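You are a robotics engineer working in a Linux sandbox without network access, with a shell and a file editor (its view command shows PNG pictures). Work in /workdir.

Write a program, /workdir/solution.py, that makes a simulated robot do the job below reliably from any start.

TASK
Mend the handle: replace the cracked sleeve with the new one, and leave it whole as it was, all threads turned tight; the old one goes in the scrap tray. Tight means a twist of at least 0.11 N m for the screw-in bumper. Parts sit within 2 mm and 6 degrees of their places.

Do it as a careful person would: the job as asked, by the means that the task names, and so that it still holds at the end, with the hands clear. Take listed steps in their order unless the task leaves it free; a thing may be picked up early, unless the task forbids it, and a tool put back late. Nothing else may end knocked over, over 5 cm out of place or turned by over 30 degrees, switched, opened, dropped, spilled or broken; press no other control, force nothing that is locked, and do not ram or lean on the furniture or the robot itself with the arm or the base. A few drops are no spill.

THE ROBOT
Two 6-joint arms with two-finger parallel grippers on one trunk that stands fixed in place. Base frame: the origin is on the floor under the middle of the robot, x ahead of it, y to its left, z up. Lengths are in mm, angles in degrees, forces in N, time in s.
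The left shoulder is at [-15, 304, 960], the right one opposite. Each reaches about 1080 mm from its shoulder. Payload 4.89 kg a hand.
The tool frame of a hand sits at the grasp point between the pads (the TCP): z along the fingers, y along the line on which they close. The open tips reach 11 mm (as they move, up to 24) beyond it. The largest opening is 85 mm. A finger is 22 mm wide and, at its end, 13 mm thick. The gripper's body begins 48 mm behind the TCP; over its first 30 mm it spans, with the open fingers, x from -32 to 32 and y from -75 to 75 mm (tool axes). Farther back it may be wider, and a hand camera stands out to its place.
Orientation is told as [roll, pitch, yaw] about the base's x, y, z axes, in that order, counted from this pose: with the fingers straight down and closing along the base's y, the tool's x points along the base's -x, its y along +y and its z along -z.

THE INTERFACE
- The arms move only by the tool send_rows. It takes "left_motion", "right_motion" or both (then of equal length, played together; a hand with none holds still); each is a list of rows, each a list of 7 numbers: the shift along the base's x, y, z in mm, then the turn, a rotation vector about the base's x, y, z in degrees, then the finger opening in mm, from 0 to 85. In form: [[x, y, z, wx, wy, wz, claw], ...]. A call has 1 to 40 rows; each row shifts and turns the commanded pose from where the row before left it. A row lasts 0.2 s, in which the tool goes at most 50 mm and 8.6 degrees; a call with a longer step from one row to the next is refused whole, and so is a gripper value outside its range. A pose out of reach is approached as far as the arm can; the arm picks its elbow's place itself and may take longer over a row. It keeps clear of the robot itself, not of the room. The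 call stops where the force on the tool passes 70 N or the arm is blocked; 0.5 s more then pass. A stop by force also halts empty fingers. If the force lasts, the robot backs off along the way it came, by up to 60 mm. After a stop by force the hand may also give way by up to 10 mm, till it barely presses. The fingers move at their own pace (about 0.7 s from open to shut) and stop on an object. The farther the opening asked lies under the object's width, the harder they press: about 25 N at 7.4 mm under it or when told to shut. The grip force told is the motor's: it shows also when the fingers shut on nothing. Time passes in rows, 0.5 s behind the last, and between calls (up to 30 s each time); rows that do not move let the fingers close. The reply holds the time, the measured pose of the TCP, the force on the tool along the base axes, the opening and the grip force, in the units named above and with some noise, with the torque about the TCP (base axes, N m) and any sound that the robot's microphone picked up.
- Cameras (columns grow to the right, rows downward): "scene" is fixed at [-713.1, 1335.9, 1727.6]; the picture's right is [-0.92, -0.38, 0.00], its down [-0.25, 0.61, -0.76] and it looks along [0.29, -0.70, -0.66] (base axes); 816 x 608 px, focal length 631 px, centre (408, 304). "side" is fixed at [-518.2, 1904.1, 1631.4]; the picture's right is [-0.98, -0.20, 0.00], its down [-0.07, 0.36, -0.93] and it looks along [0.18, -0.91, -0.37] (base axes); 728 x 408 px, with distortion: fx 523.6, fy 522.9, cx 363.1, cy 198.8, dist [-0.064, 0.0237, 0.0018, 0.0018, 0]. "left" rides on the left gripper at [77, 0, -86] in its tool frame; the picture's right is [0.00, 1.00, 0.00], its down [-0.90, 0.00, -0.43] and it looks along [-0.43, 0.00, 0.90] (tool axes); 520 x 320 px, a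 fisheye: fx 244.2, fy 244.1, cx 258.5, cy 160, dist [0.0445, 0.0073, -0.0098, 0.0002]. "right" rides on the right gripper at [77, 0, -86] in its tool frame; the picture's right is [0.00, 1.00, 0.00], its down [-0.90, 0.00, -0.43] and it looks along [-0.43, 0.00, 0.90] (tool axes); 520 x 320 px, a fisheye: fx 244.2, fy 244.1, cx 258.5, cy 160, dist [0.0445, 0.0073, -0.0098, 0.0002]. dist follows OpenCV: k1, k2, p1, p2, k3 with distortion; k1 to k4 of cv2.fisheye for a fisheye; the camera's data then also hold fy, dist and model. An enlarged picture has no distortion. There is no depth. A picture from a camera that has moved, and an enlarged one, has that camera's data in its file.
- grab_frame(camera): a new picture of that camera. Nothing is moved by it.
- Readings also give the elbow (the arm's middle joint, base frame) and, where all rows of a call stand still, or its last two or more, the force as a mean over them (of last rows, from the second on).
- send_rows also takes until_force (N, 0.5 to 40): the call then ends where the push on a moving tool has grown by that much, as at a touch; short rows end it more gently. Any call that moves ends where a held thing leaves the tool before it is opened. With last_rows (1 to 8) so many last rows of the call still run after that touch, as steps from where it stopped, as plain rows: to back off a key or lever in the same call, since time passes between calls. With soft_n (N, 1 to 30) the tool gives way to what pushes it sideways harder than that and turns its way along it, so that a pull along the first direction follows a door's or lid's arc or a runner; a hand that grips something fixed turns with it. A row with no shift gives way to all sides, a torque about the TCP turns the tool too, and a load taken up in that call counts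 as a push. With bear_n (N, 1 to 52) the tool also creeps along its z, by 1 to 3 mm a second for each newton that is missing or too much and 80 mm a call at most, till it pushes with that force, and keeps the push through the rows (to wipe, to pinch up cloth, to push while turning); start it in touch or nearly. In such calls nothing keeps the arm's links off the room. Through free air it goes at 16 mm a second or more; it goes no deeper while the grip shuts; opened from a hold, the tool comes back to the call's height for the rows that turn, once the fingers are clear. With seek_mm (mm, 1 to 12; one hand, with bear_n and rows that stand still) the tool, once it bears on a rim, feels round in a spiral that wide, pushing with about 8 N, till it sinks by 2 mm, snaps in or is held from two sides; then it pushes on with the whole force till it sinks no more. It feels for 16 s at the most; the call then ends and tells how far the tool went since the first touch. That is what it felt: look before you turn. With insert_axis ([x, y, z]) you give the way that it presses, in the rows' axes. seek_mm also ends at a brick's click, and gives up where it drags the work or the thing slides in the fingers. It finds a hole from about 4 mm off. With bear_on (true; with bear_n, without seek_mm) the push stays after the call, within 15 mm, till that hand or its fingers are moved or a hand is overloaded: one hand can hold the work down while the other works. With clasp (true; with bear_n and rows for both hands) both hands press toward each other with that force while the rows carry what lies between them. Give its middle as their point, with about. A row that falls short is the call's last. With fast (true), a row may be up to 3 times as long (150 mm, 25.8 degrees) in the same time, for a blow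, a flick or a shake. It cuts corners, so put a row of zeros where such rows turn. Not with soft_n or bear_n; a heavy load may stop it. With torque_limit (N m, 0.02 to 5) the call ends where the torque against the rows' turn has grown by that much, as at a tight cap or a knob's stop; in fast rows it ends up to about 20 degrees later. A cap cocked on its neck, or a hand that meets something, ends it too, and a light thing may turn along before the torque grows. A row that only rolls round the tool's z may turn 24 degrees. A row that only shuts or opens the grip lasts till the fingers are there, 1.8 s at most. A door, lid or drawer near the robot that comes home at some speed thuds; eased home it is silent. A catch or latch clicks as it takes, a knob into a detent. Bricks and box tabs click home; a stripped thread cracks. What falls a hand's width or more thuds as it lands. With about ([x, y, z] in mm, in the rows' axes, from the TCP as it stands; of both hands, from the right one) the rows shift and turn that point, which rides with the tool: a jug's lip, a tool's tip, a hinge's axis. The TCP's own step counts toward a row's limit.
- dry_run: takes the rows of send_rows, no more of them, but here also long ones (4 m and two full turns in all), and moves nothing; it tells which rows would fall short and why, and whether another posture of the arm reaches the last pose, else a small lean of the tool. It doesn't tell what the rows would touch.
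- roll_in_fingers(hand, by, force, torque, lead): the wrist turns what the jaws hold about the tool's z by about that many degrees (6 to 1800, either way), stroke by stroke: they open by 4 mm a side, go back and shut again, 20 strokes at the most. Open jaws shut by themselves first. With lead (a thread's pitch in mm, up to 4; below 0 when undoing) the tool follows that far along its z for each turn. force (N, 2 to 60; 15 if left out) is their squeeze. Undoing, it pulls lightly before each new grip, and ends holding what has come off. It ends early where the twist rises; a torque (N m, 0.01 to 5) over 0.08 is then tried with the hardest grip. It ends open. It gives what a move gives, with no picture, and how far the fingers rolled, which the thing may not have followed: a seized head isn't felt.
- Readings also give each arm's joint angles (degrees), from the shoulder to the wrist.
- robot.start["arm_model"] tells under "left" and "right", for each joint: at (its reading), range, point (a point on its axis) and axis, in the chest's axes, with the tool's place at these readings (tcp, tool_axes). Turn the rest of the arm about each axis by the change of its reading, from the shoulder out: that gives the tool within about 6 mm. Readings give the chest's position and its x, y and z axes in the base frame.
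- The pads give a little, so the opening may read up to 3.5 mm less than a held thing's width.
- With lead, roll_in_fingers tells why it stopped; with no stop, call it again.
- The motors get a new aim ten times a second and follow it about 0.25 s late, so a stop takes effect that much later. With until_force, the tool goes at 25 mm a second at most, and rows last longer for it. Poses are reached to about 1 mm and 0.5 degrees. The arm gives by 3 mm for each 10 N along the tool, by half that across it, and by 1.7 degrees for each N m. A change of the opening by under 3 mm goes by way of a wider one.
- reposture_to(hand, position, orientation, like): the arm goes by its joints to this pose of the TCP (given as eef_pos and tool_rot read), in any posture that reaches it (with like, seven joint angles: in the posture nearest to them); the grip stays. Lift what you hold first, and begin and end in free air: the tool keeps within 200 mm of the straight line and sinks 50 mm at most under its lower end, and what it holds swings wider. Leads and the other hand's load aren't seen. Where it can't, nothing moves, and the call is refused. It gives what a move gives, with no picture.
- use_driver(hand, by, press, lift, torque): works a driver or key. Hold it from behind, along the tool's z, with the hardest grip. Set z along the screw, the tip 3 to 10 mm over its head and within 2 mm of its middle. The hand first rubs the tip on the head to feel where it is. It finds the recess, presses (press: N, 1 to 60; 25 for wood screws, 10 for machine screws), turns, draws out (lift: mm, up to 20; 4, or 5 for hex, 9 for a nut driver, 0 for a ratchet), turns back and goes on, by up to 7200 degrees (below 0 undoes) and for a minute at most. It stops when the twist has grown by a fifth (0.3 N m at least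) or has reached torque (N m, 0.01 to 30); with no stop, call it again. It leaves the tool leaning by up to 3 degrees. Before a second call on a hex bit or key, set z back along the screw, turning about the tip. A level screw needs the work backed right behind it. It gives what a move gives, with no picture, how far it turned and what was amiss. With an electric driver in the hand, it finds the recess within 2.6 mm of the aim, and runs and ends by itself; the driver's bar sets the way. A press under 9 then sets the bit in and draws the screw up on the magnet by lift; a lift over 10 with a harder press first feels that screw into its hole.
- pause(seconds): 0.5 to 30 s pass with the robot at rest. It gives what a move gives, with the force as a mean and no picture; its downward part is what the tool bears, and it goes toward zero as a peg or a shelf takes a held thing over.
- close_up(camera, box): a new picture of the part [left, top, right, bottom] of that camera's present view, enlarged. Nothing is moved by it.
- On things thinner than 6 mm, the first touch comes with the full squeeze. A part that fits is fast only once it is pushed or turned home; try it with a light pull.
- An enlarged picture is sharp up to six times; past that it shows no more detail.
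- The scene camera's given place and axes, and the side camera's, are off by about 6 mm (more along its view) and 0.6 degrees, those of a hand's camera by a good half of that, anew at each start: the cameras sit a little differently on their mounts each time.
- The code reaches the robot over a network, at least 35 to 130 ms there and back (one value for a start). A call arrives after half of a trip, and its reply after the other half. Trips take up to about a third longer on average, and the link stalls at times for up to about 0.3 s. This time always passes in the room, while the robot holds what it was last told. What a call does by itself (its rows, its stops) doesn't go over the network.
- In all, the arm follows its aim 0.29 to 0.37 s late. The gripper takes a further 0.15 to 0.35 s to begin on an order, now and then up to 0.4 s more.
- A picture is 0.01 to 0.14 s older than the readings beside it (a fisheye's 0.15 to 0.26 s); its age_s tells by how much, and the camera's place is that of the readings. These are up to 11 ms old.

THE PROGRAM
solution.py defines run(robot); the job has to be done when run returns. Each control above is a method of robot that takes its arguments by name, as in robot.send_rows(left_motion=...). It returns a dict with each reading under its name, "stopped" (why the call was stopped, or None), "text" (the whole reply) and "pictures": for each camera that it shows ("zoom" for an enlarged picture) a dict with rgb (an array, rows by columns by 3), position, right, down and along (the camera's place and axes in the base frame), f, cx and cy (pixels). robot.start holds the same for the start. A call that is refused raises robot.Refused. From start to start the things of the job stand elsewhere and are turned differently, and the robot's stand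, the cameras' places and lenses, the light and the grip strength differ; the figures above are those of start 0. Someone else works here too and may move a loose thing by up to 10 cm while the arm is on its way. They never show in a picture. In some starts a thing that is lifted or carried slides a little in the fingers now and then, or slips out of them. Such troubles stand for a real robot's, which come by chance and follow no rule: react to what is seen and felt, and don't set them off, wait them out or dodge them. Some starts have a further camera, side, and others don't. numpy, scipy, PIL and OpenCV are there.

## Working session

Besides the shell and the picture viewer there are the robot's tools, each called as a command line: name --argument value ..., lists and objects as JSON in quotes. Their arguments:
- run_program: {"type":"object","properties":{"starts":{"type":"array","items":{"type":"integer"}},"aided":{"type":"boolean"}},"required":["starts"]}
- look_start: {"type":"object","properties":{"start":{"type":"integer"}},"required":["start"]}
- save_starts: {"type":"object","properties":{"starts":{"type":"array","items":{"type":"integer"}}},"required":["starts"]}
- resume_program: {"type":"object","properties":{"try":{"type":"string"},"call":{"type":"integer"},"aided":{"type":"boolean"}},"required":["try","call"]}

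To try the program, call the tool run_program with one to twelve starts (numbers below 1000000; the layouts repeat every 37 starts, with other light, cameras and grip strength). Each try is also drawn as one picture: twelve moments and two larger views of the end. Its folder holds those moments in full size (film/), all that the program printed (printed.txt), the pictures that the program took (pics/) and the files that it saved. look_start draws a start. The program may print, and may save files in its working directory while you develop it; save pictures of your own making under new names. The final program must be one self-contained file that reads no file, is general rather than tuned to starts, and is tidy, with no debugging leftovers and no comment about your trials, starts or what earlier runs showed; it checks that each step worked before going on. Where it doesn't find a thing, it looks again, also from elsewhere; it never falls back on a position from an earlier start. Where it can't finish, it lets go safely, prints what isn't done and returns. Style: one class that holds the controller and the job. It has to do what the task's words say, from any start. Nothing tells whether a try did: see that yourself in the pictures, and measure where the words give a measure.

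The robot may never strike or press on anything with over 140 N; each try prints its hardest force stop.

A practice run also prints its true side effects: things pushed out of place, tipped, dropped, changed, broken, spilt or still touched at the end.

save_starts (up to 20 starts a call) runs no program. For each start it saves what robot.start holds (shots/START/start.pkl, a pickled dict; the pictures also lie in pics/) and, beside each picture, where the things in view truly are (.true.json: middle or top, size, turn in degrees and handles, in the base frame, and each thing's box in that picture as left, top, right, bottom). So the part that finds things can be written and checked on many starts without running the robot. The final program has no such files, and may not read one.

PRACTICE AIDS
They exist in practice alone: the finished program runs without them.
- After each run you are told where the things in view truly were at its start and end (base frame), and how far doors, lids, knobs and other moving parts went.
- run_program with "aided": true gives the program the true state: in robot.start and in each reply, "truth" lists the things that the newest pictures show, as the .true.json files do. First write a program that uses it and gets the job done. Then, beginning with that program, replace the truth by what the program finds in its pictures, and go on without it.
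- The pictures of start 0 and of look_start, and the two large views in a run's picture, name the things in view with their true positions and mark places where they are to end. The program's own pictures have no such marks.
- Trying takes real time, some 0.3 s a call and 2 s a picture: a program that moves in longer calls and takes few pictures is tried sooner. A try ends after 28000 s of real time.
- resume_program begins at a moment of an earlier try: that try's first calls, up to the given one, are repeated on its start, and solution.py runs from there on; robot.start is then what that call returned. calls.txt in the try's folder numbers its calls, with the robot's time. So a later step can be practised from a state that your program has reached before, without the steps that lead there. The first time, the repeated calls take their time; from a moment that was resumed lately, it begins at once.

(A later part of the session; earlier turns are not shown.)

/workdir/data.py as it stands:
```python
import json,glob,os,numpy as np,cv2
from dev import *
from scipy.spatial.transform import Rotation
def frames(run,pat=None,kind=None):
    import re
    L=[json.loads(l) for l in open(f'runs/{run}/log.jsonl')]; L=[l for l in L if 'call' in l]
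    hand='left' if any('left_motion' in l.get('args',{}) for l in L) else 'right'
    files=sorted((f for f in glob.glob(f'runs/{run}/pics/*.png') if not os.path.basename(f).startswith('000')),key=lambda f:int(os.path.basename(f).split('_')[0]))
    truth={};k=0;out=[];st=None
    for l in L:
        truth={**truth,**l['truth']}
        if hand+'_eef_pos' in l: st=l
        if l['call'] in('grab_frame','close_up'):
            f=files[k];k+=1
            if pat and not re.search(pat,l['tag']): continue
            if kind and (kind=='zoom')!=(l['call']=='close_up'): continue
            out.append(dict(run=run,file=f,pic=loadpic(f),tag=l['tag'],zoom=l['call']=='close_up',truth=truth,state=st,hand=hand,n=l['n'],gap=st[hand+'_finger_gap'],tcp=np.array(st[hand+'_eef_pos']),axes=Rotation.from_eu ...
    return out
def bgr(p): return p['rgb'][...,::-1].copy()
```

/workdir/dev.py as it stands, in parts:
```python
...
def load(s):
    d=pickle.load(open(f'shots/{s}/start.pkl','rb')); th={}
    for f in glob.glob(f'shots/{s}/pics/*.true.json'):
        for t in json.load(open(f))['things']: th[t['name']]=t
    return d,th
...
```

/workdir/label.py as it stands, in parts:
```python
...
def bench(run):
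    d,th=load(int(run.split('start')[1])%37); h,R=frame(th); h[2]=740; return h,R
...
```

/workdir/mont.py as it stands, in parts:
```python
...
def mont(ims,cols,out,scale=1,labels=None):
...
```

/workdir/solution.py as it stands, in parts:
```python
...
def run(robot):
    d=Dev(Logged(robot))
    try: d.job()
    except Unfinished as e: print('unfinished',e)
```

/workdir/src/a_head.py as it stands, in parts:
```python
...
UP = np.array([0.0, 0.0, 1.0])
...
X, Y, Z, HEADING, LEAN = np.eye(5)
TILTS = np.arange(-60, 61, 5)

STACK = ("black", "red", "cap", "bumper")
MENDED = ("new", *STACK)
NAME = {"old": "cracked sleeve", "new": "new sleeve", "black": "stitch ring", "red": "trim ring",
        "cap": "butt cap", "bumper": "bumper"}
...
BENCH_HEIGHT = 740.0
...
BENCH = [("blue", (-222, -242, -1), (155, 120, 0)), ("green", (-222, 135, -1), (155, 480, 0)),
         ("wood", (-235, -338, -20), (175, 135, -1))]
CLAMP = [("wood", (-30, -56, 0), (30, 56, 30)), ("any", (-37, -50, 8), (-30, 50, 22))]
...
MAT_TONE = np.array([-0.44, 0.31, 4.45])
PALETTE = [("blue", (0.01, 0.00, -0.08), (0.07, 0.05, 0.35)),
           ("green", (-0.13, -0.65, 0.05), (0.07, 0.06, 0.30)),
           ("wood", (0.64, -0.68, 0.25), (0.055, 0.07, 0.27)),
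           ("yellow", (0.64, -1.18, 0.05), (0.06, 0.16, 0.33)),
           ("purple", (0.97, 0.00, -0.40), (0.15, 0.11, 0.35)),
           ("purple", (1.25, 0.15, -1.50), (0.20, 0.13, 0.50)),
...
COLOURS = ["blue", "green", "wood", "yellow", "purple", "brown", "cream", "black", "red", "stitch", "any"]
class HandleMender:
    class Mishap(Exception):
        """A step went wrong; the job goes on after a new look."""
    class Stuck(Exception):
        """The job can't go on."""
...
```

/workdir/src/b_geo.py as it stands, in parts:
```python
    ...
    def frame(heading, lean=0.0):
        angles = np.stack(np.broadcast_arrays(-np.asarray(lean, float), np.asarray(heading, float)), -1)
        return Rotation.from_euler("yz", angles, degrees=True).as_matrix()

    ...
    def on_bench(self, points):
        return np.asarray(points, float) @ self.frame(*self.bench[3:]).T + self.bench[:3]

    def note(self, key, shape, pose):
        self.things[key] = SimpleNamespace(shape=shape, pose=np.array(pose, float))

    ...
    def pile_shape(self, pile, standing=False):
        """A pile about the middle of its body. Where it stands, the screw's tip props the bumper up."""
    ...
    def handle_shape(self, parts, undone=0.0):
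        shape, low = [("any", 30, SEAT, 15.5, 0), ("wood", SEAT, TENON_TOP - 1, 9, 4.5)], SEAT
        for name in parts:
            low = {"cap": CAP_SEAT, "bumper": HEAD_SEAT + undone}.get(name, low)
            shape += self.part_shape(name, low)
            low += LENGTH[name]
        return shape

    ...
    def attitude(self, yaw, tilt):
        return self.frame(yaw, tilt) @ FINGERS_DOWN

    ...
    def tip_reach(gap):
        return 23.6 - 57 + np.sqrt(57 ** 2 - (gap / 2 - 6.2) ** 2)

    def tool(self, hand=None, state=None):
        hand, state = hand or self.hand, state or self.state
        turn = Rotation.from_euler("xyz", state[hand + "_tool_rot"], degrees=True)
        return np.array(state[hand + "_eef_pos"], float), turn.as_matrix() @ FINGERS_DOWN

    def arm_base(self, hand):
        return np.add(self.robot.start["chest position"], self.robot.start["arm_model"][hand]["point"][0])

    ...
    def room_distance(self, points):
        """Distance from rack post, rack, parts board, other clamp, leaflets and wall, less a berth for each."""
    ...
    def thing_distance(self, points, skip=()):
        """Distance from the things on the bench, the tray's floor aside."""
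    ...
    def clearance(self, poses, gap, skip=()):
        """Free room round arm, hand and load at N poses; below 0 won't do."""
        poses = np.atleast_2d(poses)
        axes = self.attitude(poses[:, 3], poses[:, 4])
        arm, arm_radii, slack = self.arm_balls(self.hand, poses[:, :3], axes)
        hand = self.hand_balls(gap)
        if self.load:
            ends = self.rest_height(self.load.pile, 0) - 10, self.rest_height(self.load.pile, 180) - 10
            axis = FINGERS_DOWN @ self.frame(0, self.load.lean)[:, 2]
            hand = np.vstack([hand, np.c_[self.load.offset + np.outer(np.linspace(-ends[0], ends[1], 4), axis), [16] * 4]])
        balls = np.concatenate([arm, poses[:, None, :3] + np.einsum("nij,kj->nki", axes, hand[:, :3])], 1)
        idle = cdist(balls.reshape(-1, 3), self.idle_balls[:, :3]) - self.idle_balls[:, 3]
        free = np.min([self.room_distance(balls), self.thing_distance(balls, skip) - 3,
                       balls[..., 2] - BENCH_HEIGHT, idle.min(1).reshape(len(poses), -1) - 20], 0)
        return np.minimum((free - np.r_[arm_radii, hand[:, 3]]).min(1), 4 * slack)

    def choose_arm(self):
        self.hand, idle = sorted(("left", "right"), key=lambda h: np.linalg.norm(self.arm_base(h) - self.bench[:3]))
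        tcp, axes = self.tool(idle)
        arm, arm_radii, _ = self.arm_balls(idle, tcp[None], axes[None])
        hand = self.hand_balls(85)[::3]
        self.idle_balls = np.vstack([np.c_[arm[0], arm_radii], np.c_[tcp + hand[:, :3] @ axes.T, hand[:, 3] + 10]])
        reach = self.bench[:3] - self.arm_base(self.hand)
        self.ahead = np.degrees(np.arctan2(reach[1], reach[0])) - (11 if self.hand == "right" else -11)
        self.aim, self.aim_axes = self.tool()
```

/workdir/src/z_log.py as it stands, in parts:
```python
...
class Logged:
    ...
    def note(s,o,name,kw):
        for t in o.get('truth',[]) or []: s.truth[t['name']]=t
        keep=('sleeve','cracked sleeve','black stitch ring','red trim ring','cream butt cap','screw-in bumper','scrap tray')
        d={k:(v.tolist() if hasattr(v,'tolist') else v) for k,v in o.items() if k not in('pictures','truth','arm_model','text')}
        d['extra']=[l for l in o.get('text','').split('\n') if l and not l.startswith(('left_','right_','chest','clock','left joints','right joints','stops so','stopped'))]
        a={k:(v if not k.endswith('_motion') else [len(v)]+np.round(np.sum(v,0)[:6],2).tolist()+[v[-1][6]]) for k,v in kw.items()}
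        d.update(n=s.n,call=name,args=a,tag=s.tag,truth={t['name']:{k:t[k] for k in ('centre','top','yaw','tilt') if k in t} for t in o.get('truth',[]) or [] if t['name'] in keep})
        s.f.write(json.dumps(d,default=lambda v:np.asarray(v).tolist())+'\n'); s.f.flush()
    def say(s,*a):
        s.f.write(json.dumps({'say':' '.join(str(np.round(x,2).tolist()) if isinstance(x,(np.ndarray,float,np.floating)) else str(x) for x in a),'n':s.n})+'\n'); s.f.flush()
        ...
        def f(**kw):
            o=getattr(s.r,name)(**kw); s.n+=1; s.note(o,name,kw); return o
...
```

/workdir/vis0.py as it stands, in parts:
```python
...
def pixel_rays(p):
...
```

```bash
cd /workdir && python - <<'EOF'
s=open('src/b_geo.py').read()
old=s[s.index("        idle = cdist("):s.index("    def choose_arm")]
new='''        radii = np.r_[arm_radii, hand[:, 3]]
        idle = cdist(balls.reshape(-1, 3), self.idle_balls[:, :3]) - self.idle_balls[:, 3]
        over_mat = balls[..., 2] - BENCH_HEIGHT + np.where(radii < 7, 12, 0)
        free = np.min([self.room_distance(balls), self.thing_distance(balls, skip) - 3, over_mat,
                       idle.min(1).reshape(len(poses), -1) - 20], 0)
        return np.minimum((free - radii).min(1), 4 * slack)

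    def around(self, point, offset=(0, 0, 0), tilts=TILTS):
        """Hand poses, tilt by tilt, that bring an offset in the tool's frame to a point."""
        yaw, tilt = (grid.ravel() for grid in np.meshgrid(self.ahead + np.arange(-165, 166, 15), tilts))
        return np.c_[point - self.attitude(yaw, tilt) @ np.asarray(offset, float), yaw, tilt]

    def costs(self, poses, gap, skip=(), rises=(0,), yaw=0.0, tilt=0.0):
        """Low for poses near a yaw (from ahead) and tilt that have room, also when raised; BARRED without room."""
        free = np.min([self.clearance(poses + rise * Z, gap, skip) for rise in rises], 0)
        turned = np.abs(poses[:, 4] - tilt) + 0.03 * np.abs(poses[:, 3] - self.ahead - yaw)
        return turned + 2 * np.maximum(14 - free, 0) + BARRED * (free < 0)

    def best(self, poses, *arguments, **wishes):
        costs = self.costs(poses, *arguments, **wishes)
        if costs.min() >= BARRED:
            raise self.Mishap("there is no room for the hand")
        return poses[np.argmin(costs)]

    def route(self, start, goal):
        """The corners of a short way for the hand, with as much room to spare as can be had."""
        spots = [start[:2], goal[:2], *self.on_bench([(-60, -20, 0), (-40, 110, 0)])[:, :2]]
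        heights = [start[2], goal[2], *(BENCH_HEIGHT + np.array([110, 170, 230, 290]))]
        turns = [start[3:], goal[3:], (start[3], 0), (goal[3], 0)]
        stations = [[*spot, height, *turn] for spot in spots for height in heights for turn in turns]
        nodes = np.vstack([start, goal, np.unique(np.round(stations), axis=0)])
        room = self.clearance(nodes, self.gap)
        legs = {}

        def passable(poses, free, margin):
            ramps = room[:2] + 0.15 * cdist(poses[:, :3], nodes[:2, :3])
            return free > np.minimum(ramps.min(1), margin) - 2

        for margin in (17, 10, 4, min(2, *room[:2])):
            usable = passable(nodes, room, margin)
            lengths = (cdist(nodes, nodes) + 15) * np.outer(usable, usable)
            while (previous := dijkstra(lengths, indices=1, return_predecessors=True)[1])[0] >= 0:
                way = [0]
                while way[-1] != 1:
                    way.append(previous[way[-1]])
                for a, b in zip(way, way[1:]):
                    if (a, b) not in legs:
                        path = self.sample(nodes[[a, b]], 12)
                        legs[a, b] = path, self.clearance(path, self.gap)
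                    if not passable(*legs[a, b], margin).all():
                        lengths[a, b] = lengths[b, a] = 0
                        break
                else:
                    return nodes[way[1:]]
        raise self.Mishap("there is no free way for the arm")

    @staticmethod
    def sample(corners, step):
        path = [corners[0]]
        for a, b in zip(corners, corners[1:]):
            count = int(np.ceil(max(np.linalg.norm(b[:3] - a[:3]) / step, np.hypot(*(b[3:] - a[3:])) / 7.5)))
            path += list(np.linspace(a, b, count + 1)[1:])
        return np.array(path)

'''
open('src/b_geo.py','w').write(s.replace(old,new))
s=open('src/a_head.py').read()
open('src/a_head.py','w').write(s.replace("TILTS = np.arange(-60, 61, 5)\n","TILTS = np.arange(-60, 61, 5)\nBARRED = 1000\n"))
EOF
cat > src/c_motion.py <<'EOF'

    # ---- motion
    def reading(self, name):
        return self.state[f"{self.hand}_{name}"]

    def wrapped(self, yaw):
        return self.ahead + (yaw - self.ahead + 180) % 360 - 180

    def pose(self):
        """The pose that the hand was last sent to."""
        closing, along = self.aim_axes[:, 1], self.aim_axes[:, 2]
        yaw = np.degrees(np.arctan2(-closing[0], closing[1]))
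        tilt = np.degrees(np.arctan2(along @ np.cross(closing, UP), -along[2]))
        return np.array([*self.aim, self.wrapped(yaw), tilt])

    def send(self, steps, rest=2, **options):
        """Run steps [shift, turn] and rest; True if the touch or twist asked for ended them."""
        rows = [[*map(float, step), float(self.gap)] for step in [*steps, *np.zeros((rest, 6))]]
        self.state = self.robot.send_rows(**{self.hand + "_motion": rows}, **options)
        stopped = self.state["stopped"]
        if stopped or "bear_n" in options:
            self.aim, self.aim_axes = self.tool()
        else:
            for step in steps:
                self.aim = self.aim + step[:3]
                self.aim_axes = Rotation.from_rotvec(step[3:], degrees=True).as_matrix() @ self.aim_axes
            if np.linalg.norm(self.reading("contact_force")) < 3:
                self.aim = self.aim + 0.3 * (self.tool()[0] - self.aim)
        if stopped and (not options or "left the tool" in stopped or "blocked" in stopped):
            raise self.Mishap(stopped)
        return bool(stopped)

    def follow(self, corners, step=35, **options):
        path = self.sample(np.vstack([self.pose(), corners]), step)
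        path = path[1:] if len(path) > 1 else path
        axes = np.concatenate([self.aim_axes[None], self.attitude(path[:, 3], path[:, 4])])
        turns = Rotation.from_matrix(axes[1:] @ axes[:-1].transpose(0, 2, 1)).as_rotvec(degrees=True)
        steps = np.c_[np.diff(np.vstack([self.aim, path[:, :3]]), axis=0), turns]
        return any(self.send(steps[first:first + 38], **options) for first in range(0, len(steps), 38))

    def travel(self, goal):
        self.follow(self.route(self.pose(), goal))
        if np.linalg.norm(self.tool()[0] - goal[:3]) > 8:
            raise self.Mishap("the hand fell short of its goal")

    def feel(self, goal, force):
        """Go slowly to a pose; True if the hand met this force on the way."""
        return self.follow(goal, 3, until_force=force)

    def settle(self, goal, side=1.5, height=1.2):
        """Go to a pose close by, again and again till the hand reads near enough."""
        for _ in range(8):
            miss = self.tool()[0] - goal[:3]
            if np.hypot(*miss[:2]) < side and abs(miss[2]) < height:
                break
            self.follow(goal, 10)

    def spin(self, by, rise=0.0, **options):
        count = int(abs(by) // 23.5) + 1
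        return self.send(np.tile([0, 0, rise / count, 0, 0, by / count], (count, 1)), 1, **options)

    def set_gap(self, gap):
        self.gap = gap
        self.send([])

    @staticmethod
    def width(pile):
        return 26 if pile == ("bumper",) else 31

    def holds(self, pile):
        return -3 < self.reading("finger_gap") - self.width(pile) < 2.5 and self.reading("grip_force") > 8

    def grip(self, pile):
        self.set_gap(self.width(pile) - 9)
        for _ in range(3):
            if self.holds(pile):
                return
            self.send([])
        raise self.Mishap(f"the fingers didn't close on the {NAME[pile[0]]}")
EOF
cat > src/d_sight.py <<'EOF'

    # ---- pictures
    @staticmethod
    def tone(rgb):
        logs = np.log(np.asarray(rgb, np.float32) + 6)
        return np.stack([logs[..., 0] - logs[..., 1], logs[..., 2] - logs[..., 1], logs.mean(-1)], -1)

    def gripper_shape(self, gap):
        tip, half = self.tip_reach(gap), gap / 2
        boxes = [((-13, half, -16), (13, half + 16, tip + 1)), ((-22, half, -45), (22, half + 60, 2))]
        boxes += [((x0, -y1, z0), (x1, -y0, z1)) for (x0, y0, z0), (x1, y1, z1) in boxes]
        return [("any", *box) for box in [*boxes, ((-36, -110, -84), (36, 110, -42))]]

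    def view(self, picture, hand=None):
        """A picture made ready for measuring: its camera, its mat colour, and the gripper that is in its way."""
        tones, mat = self.tone(picture["rgb"][::3, ::3]).reshape(-1, 3), MAT_TONE
        for radius in (0.17, 0.1):
            near = np.linalg.norm(tones[:, :2] - mat[:2], axis=1) < radius
            mat = np.median(tones[near], 0) if near.sum() > 100 else mat
        view = SimpleNamespace(picture=picture, mat=mat, tool_axes=np.zeros((3, 3)), blocks=[])
        if hand:
            tcp, view.tool_axes = self.tool(hand)
            view.blocks.append((self.gripper_shape(self.state[hand + "_finger_gap"]), tcp, view.tool_axes))
        return self.mounted(view, self.camera_error)

    @staticmethod
    def mounted(view, error):
        """Give a view its camera's place and axes, put right by a shift and turn in the tool's frame."""
        picture = view.picture
        view.origin = picture["position"] + view.tool_axes @ error[:3]
        view.axes = Rotation.from_rotvec(view.tool_axes @ error[3:], degrees=True).as_matrix() @ np.transpose(
            [picture["right"], picture["down"], picture["along"]])
        return view

    def wide_view(self, camera):
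        picture = self.robot.grab_frame(camera=camera)["pictures"][camera]
        return self.view(picture, camera if camera in ("left", "right") else None)

    def close_view(self, point, radius):
        """An enlarged view of a ball through the hand's camera."""
        first = self.view(self.robot.start["pictures"][self.hand])
        (tcp, axes), (first_tcp, first_axes) = self.tool(), self.tool(state=self.robot.start)
        point = first_tcp + first_axes @ ((point - tcp) @ axes)
        height, width = first.picture["rgb"].shape[:2]
        size = int(min(2.1 * radius * first.picture["f"] / np.linalg.norm(point - first.origin), height))
        corner = np.clip(np.subtract(self.project(first, point), size / 2), 0, (width - size, height - size))
        left, top = map(int, corner)
        reply = self.robot.close_up(camera=self.hand, box=[left, top, left + size, top + size])
        return self.view(reply["pictures"]["zoom"], self.hand)

    @staticmethod
    def project(view, points):
        picture = view.picture
        x, y, z = np.moveaxis((points - view.origin) @ view.axes, -1, 0)
        k = picture.get("dist")
        if picture.get("model") == "fisheye":
            radius = np.hypot(x, y) + 1e-9
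            angle = np.arctan2(radius, z)
            scale = np.where(angle < 1.02, angle * np.polyval([*k[::-1], 1], angle ** 2), 9) / radius
        else:
            scale = 1 / np.maximum(z, 1e-6)
            if k is not None:
                square = np.minimum((x * x + y * y) * scale ** 2, 1)
                scale = scale * (1 + k[0] * square + k[1] * square ** 2)
        return picture["cx"] + picture["f"] * x * scale, picture["cy"] + picture.get("fy", picture["f"]) * y * scale

    def votes(self, view, points):
        """For N points: from 1 to -1 as the picture there is or isn't each of COLOURS; 0 where it can't tell."""
        rgb = view.picture["rgb"]
        column, row = self.project(view, points)
        tones = self.tone(np.stack([map_coordinates(rgb[..., c], [row, column], float, order=1) for c in range(3)], -1))
        belief = np.zeros((len(points), len(COLOURS)))
        for colour, mean, spread in PALETTE:
            distance = np.sum(((tones - view.mat - mean) / spread) ** 2, 1)
            belief[:, COLOURS.index(colour)] += (1 + distance / 8) ** -5.5
        belief /= belief.sum(1, keepdims=True) + 3e-4
        belief[:, COLOURS.index("stitch")] = belief[:, COLOURS.index("black")] + 0.55 * belief[:, COLOURS.index("cream")]
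        belief[:, COLOURS.index("any")] = 0.5
        belief[(column < 0) | (row < 0) | (column > rgb.shape[1] - 1) | (row > rgb.shape[0] - 1)] = 0.5
        return 2 * belief - 1

    @staticmethod
    def cast(shape, places, axes, origin, rays):
        """Range and colour at which N rays meet a shape in each of K poses."""
        start = np.einsum("ki,kij->jk", origin - places, axes)[..., None].astype(np.float32)
        way = np.moveaxis(rays @ axes + 1e-7, -1, 0).astype(np.float32)
        flat = way[0] ** 2 + way[1] ** 2
        nearest = -(start[0] * way[0] + start[1] * way[1]) / flat
        miss = (start[0] * way[1] - start[1] * way[0]) ** 2 / flat

        def slab(k, low, high):
            a, b = (low - start[k]) / way[k], (high - start[k]) / way[k]
            return np.minimum(a, b), np.maximum(a, b)

        def barrel(radius):
            half = np.where(miss < radius ** 2, np.sqrt(np.abs(radius ** 2 - miss) / flat), -1)
            return nearest - half, nearest + half

        ranges, colours = np.full(flat.shape, np.inf, np.float32), np.full(flat.shape, -1)
        for colour, low, high, *radii in shape:
            spans = [slab(2, low, high), barrel(radii[0])] if radii else [slab(k, low[k], high[k]) for k in range(3)]
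            enter, leave = np.max([s[0] for s in spans], 0), np.min([s[1] for s in spans], 0)
            if radii and radii[1]:
                first, last = barrel(radii[1])
                enter = np.where((first < enter) & (enter < last), last, enter)
            hit = (enter < leave) & (enter > 0) & (enter < ranges)
            ranges[hit], colours[hit] = enter[hit], COLOURS.index(colour)
        return ranges, colours

    def rays_to(self, view, points, skip=()):
        """Rays to N points, with their votes and the range at which the gripper or a known thing blocks each."""
        rays = (points - view.origin) / np.linalg.norm(points - view.origin, axis=1, keepdims=True)
        blocks = [(thing.shape, thing.pose[:3], self.frame(*thing.pose[3:]))
                  for key, thing in self.things.items() if key not in skip]
        limit = np.full(len(rays), np.inf)
        for shape, place, axes in view.blocks + blocks:
            limit = np.minimum(limit, self.cast(shape, place[None], axes[None], view.origin, rays)[0][0])
        return SimpleNamespace(origin=view.origin, rays=rays, votes=self.votes(view, points), limit=limit)

    def bundle(self, view, centre, radius, count, skip=()):
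        """Evenly spread rays through a ball."""
        index = np.arange(count) + 0.5
        across = np.linalg.svd([centre - view.origin])[2][1:]
        disc = radius * np.sqrt(index / count)[:, None] * np.c_[np.cos(2.39996 * index), np.sin(2.39996 * index)]
        bundle = self.rays_to(view, centre + disc @ across, skip)
        bundle.share = np.pi * radius ** 2 / count
        return bundle

    def seeds(self, views, colour, grid, size, count):
        """The middles of the likeliest patches of a colour, this many cells wide, on a grid of points."""
        points, total, weight = grid.reshape(-1, 3), 0, 0.5
        for view in views:
            seen = self.rays_to(view, points)
            votes = seen.votes[:, COLOURS.index(colour)]
            telling = (votes != 0) & (seen.limit > np.linalg.norm(points - view.origin, axis=1))
            total, weight = total + telling * (votes + 1) / 2, weight + telling
        score = uniform_filter((total / weight).reshape(grid.shape[:2]), size, mode="constant")
        score = np.where(score == maximum_filter(score, size + 2), score, 0).ravel()
        return [points[k] for k in np.argsort(-score)[:count] if score[k] > 0.04]

    def match(self, shape, poses, bundles):
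        """For K poses: the shape's area that agrees with the pictures less that which doesn't, and all in view."""
        poses = np.atleast_2d(poses)
        axes, gain, area = self.frame(poses[:, 3], poses[:, 4]), 0, 1e-6
        for bundle in bundles:
            ranges, colours = self.cast(shape, poses[:, :3], axes, bundle.origin, bundle.rays)
            votes = bundle.votes[np.arange(len(bundle.rays)), colours] * (ranges < bundle.limit)
            gain = gain + bundle.share * votes.sum(1)
            area = area + bundle.share * np.count_nonzero(votes, axis=1)
        return gain, area

    def fit(self, shape, starts, steps, bundles, halvings=3):
        """Climb from the best of some poses by ever smaller steps; gives pose, gain, area and quality (up to 1)."""
        moves = sorted(itertools.product((0, -1, 1), repeat=len(steps)), key=np.count_nonzero) @ np.array(steps)
        starts = np.atleast_2d(starts)
        gains = [self.match(shape, some, bundles)[0] for some in np.array_split(starts, len(starts) // 40 + 1)]
        pose = starts[np.argmax(np.concatenate(gains))]
        for _ in range(20):
            gain, area = self.match(shape, pose + moves, bundles)
            best = np.argmax(gain)
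            pose = pose + moves[best]
            if best == 0:
                moves, halvings = moves / 2, halvings - 1
                if halvings < 0:
                    break
        return SimpleNamespace(pose=pose, gain=gain[best], area=area[best], quality=gain[best] / area[best])
EOF
cat > src/e_find.py <<'EOF'

    # ---- finding things
    @staticmethod
    def grid(xs, ys, z):
        return np.stack(np.broadcast_arrays(xs[:, None], ys, float(z)), -1)

    def fit_bench(self, views, starts, step):
        middle = np.mean(starts, 0)[:3]
        bundles = [self.bundle(view, middle, 450, 6000, skip=self.things) for view in views]
        shape = BENCH + CLAMP + self.handle_shape(self.fitted)
        return self.fit(shape, starts, [step * X, step * Y, step / 5 * HEADING], bundles)

    def note_handle(self):
        self.note("clamp", CLAMP, self.bench)
        self.note("handle", self.handle_shape(self.fitted, self.undone), self.bench)

    def find_bench(self):
        """Find the blue mat roughly, from afar; the hands turn on the spot where their cameras must help."""
        cameras = self.robot.start["pictures"]
        views = [self.view(cameras[name], name if name in ("left", "right") else None) for name in cameras]
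        grid = self.grid(np.arange(-200, 1300, 20), np.arange(-1200, 1200, 20), BENCH_HEIGHT)
        for turn in (0, 90, -180):
            if turn:
                rows = [[0, 0, 0, 0, 0, turn / 12, self.gap]] * 12 + [[0] * 6 + [self.gap]] * 2
                self.state = self.robot.send_rows(left_motion=rows, right_motion=rows)
                views += [self.wide_view(name) for name in cameras]
            for seed in self.seeds(views, "blue", grid, 15, 3):
                starts = [[*(seed + self.frame(heading) @ (33 + x, 61 + y, 0)), heading, 0]
                          for heading in range(-180, 180, 15) for x in (-50, 0, 50) for y in (-50, 0, 50)]
                found = self.fit_bench(views, starts, 24)
                if found.quality > 0.1:
                    self.bench = found.pose
                    return self.note_handle()
        raise self.Stuck("the mat with the handle is not to be seen")

    def overview(self, x, y, yaw):
        """A wide view from high over a point of the bench."""
        self.set_gap(85) if self.gap < 85 else None
        poses = [self.around(self.on_bench([x * share, y * share, 270]), tilts=[0, 10, 20]) for share in (1, 0.6, 0)]
        poses = np.vstack(poses)
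        costs = self.costs(poses, self.gap, yaw=yaw) + 0.15 * np.linalg.norm(poses[:, :3] - poses[0, :3], axis=1)
        self.travel(poses[np.argmin(costs)])
        return self.wide_view(self.hand)

    def look_at(self, point, radius, away=90, yaw=0, tilt=20):
        """An enlarged view of a ball, from a pose in which the fingers point at it."""
        self.travel(self.best(self.around(point, (0, 0, away), range(0, 31, 10)), self.gap, yaw=yaw, tilt=tilt))
        return self.close_view(point, radius)

    def measure_handle(self):
        """Find the handle's axis from several sides, and with it how the camera really sits on the hand."""
        found = self.fit_bench([self.overview(-60, -30, 0)], [self.bench], 12)
        if found.quality < 0.4:
            raise self.Mishap("the mat isn't where it seemed to be")
        self.bench = found.pose
        self.note_handle()
        mark, shape = 125 * UP, self.handle_shape(self.fitted)
        views = [self.look_at(self.bench[:3] + mark, 62, away, yaw, tilt)
                 for away, yaw, tilt in ((70, 0, 30), (110, 90, 0), (110, -90, 0), (62, -150, 0))]
        for step in (4, 1):
            fits = [self.fit(shape, self.bench, [step * X, step * Y],
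                             [self.bundle(view, self.bench[:3] + mark, 58, 12000, self.things)]) for view in views]
            pixels = [self.project(view, fit.pose[:3] + mark) for view, fit in zip(views, fits)]

            def misses(guess):
                point = np.r_[guess[:2], BENCH_HEIGHT] + mark
                seen = [self.project(self.mounted(view, guess[2:]), point) for view in views]
                return np.r_[np.subtract(seen, pixels).ravel() / 2, guess[2:] / (2.5, 2.5, 3, 0.25, 0.25, 0.25)]

            solution = least_squares(misses, np.r_[self.bench[:2], self.camera_error])
            self.bench[:2], self.camera_error = solution.x[:2], solution.x[2:]
            misses(solution.x)
        self.note_handle()
        self.robot.say('calib',[round(f.quality,2) for f in fits],self.camera_error,solution.fun[:8]*2)
EOF
cat > build.sh <<'EOF'
#!/bin/bash
# build.sh [dev part]
cd /workdir; cat src/a_head.py src/b_geo.py src/c_motion.py src/d_sight.py src/e_find.py $(ls src/f_job.py 2>/dev/null) > prog.py
if [ -n "$1" ]; then sed '/^def run(robot)/,$d' prog.py | cat - src/z_log.py src/$1 > solution.py; else cp prog.py solution.py; fi
python -m py_compile solution.py
EOF
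chmod +x build.sh; ./build.sh
cat > off.py <<'EOF'
# offline helpers
from data import *; import ast,types,time,sys,pickle
import prog as S
np.set_printoptions(suppress=True,precision=2,linewidth=200)
AM=ast.literal_eval(open('runs/004_start0/printed.txt').read().split('\n')[1])
def mk(start=None): return S.HandleMender(types.SimpleNamespace(start=start or {},say=print))
def shot(s):
    d,th=load(s); d['arm_model']=AM; h,R=frame(th); return mk(d),d,th,np.r_[h[:2],740,th['cracked sleeve']['yaw']+90,0]
def truthful(s):
    c,d,th,b=shot(s); c.bench=b; c.note_handle(); c.choose_arm(); t=th['scrap tray']; tp=np.array(t.get('top',t.get('centre')))
    c.note('tray',S.TRAY,[*tp[:2],740,t['yaw'],0]); c.note(('new',),c.pile_shape(('new',)),[*th['sleeve']['centre'],0,0]); return c
def V(c,f): c.state=f['state']; c.hand=f['hand']; return c.view(f['pic'],f['hand'])
PAL=np.array([(200,90,0),(0,160,0),(120,180,230),(0,230,230),(200,0,170),(20,60,130),(255,255,255),(70,70,70),(0,0,255)],float)
def allrays(v):
    from vis0 import pixel_rays
    p=dict(v.picture); p['right'],p['down'],p['along']=v.axes.T; return pixel_rays(p)
def classim(c,v):
    r=allrays(v); b=(c.votes(v,v.origin+100*r)[:,:9]+1)/2; return (b@PAL).clip(0,255).reshape(v.picture['rgb'].shape).astype(np.uint8)
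def overlay(c,v,shape,pose,im=None,col=(0,255,0)):
    r=allrays(v); pose=np.asarray(pose,float); t,l=c.cast(shape,pose[None,:3],c.frame(pose[3],pose[4])[None],v.origin,r); l=l.reshape(v.picture['rgb'].shape[:2])
    im=bgr(v.picture) if im is None else im; e=(l!=np.roll(l,1,0))|(l!=np.roll(l,1,1)); im[e]=col; return im
def gamma(im,g=0.7): return (255*(im/255.)**g).astype(np.uint8)
EOF
cat > t9.py <<'EOF'
from off import *
for s in range(37):
    c,d,th,b=shot(s); t0=time.time(); log=[]; fb=c.fit_bench
    def spy(*a): r=fb(*a); log.append(round(r.quality,2)); return r
    c.fit_bench=spy
    try: c.find_bench(); print(s,(c.bench-b)[[0,1,3]],log,round(time.time()-t0,1),end=' | ')
    except Exception as e: print(s,'FAIL',repr(e)[:40],log,end=' | ')
EOF
python t9.py
```

```text
0 [ 4. -1.  0.] [np.float64(0.17)] 3.4 | 1 [-11.09  -0.53   0.  ] [np.float64(0.3)] 4.3 | 2 [ 2.  -4.  -0.6] [np.float64(0.22)] 4.1 | 3 [4.56 0.11 0.  ] [np.float64(0.2)] 3.8 | 4 [-9.15  1.11  0.  ] [np.float64(0.3)] 3.7 | 5 [ 2.2  -0.24  0.6 ] [np.float64(0.38)] 3.9 | 6 [-5.   6.   0.6] [np.float64(0.25)] 4.4 | 7 [-4.44  3.11  0.6 ] [np.float64(0.24)] 4.0 | 8 [-6.44  3.11 -0.6 ] [np.float64(0.22)] 3.8 | 9 [-2.44  5.11  0.  ] [np.float64(0.35)] 3.8 | 10 [-1.09  4.47  0.6 ] [np.float64(0.3)] 4.2 | 11 [-1.09  4.47  0.  ] [np.float64(0.32)] 3.2 | 12 [3. 2. 0.] [np.float64(0.19)] 3.4 | 13 [-3.44  0.82  0.  ] [np.float64(0.25)] 3.5 | 14 [-1.   3.   0.6] [np.float64(0.4)] 3.5 | 15 [-1.44 -1.89  0.  ] [np.float64(0.17)] 3.4 | 16 [ 3.56 -0.18  0.  ] [np.float64(0.27)] 3.5 | 17 [0.91 7.47 0.6 ] [np.float64(0.24)] 3.6 | 18 [-1.44  1.11  0.6 ] [np.float64(0.38)] 2.6 | 19 [-1.44  1.11 -0.6 ] [np.float64(0.25)] 3.1 | 20 [-2.09  1.47  0.6 ] [np.float64(0.31)] 3.9 | 21 [-7.09 -0.53  0.  ] [np.float64(0.41)] 3.5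 | 22 [-2.44  3.11  0.6 ] [np.float64(0.29)] 3.4 | 23 [ 4. -5.  0.] [np.float64(0.25)] 3.2 | 24 [-0.8   3.47  0.6 ] [np.float64(0.22)] 3.2 | 25 [-2.8   2.76  0.  ] [np.float64(0.22)] 3.8 | 26 [-0.44 -1.89  0.  ] [np.float64(0.26)] 3.1 | 27 [ 3.  -1.  -0.6] [np.float64(0.22)] 2.6 | 28 [  7.56 -10.89   0.  ] [np.float64(0.24)] 3.3 | 29 [-2.8  -4.53  0.  ] [np.float64(0.26)] 3.2 | 30 [-0.09 -0.53  0.6 ] [np.float64(0.24)] 2.9 | 31 [ 1. -2.  0.] [np.float64(0.3)] 3.4 | 32 [2. 0. 0.] [np.float64(0.19)] 3.5 | 33 [-9.44  5.11  0.6 ] [np.float64(0.23)] 3.4 | 34 [1.56 3.11 0.  ] [np.float64(0.3)] 3.2 | 35 [-6.44  1.11  0.  ] [np.float64(0.35)] 3.1 | 36 [8.56 4.11 1.2 ] [np.float64(0.27)] 2.9 | 
```

```bash
cd /workdir && cat > t9b.py <<'EOF'
from off import *
ims=[]
for s in range(37):
    c,d,th,b=shot(s); out=[]
    for name,p in d['pictures'].items():
        v=c.view(p,name if name in('left','right') else None); bu=c.bundle(v,b[:3],450,6000); o=[]
        for sh in (S.BENCH[:1],S.BENCH[1:2]):
            g,a=c.match(sh,b,[bu]); o.append('%.0fk/%.0fk'%(g[0]/1e3,a[0]/1e3))
        if s in(0,15) : ims+=[cv2.resize(overlay(c,v,S.BENCH,b),(400,280)),cv2.resize(classim(c,v),(400,280))]
        out.append(name[:2]+' '+' '.join(o))
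    if s%3==0: print(s,*out,sep=' | ')
mont(ims,4,'v/a.png')
EOF
python t9b.py
```

```text
0 | sc -7k/56k 7k/73k | ri 63k/69k 7k/15k | le 51k/56k 24k/109k | si 4k/45k 7k/60k
3 | sc 1k/68k 19k/86k | ri 24k/68k 19k/77k | le 24k/48k 58k/152k | si -4k/41k 10k/56k
6 | sc 12k/74k 22k/98k | ri 68k/101k 5k/35k | le 50k/72k 35k/126k | si -3k/31k -3k/42k
9 | sc 24k/69k 33k/93k | ri 46k/49k 20k/79k | le 50k/71k 55k/147k | si -7k/43k 4k/55k
12 | sc 7k/86k -49k/101k | ri 49k/109k 1k/42k | le 37k/84k 46k/145k | si -4k/29k 7k/41k
15 | sc 9k/63k 20k/87k | ri 28k/38k 20k/75k | le 20k/34k 30k/114k | si -8k/38k 13k/56k
18 | sc 31k/69k 43k/108k | ri 60k/76k 29k/85k | le 37k/57k 49k/145k | si -11k/47k 8k/58k
21 | sc 73k/136k 44k/107k | ri 35k/44k 21k/79k | le 35k/50k 51k/152k | si 12k/49k 26k/73k
24 | sc 13k/61k 39k/87k | ri 25k/44k 20k/75k | le 9k/29k 39k/144k | si -15k/35k 2k/50k
27 | sc 18k/65k 30k/87k | ri 36k/93k 5k/23k | le 22k/72k 44k/138k | si -17k/41k -1k/57k
30 | sc 21k/61k 36k/87k | ri 54k/57k 25k/81k | le 32k/42k 46k/141k | si -21k/62k -9k/77k
33 | sc 68k/137k 40k/107k | ri 36k/47k 21k/78k | le 23k/29k 43k/147k | si -20k/36k -0k/51k
36 | sc 48k/108k 56k/122k | ri 28k/36k 18k/74k | le 15k/18k 40k/147k | si -21k/36k 7k/52k
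```

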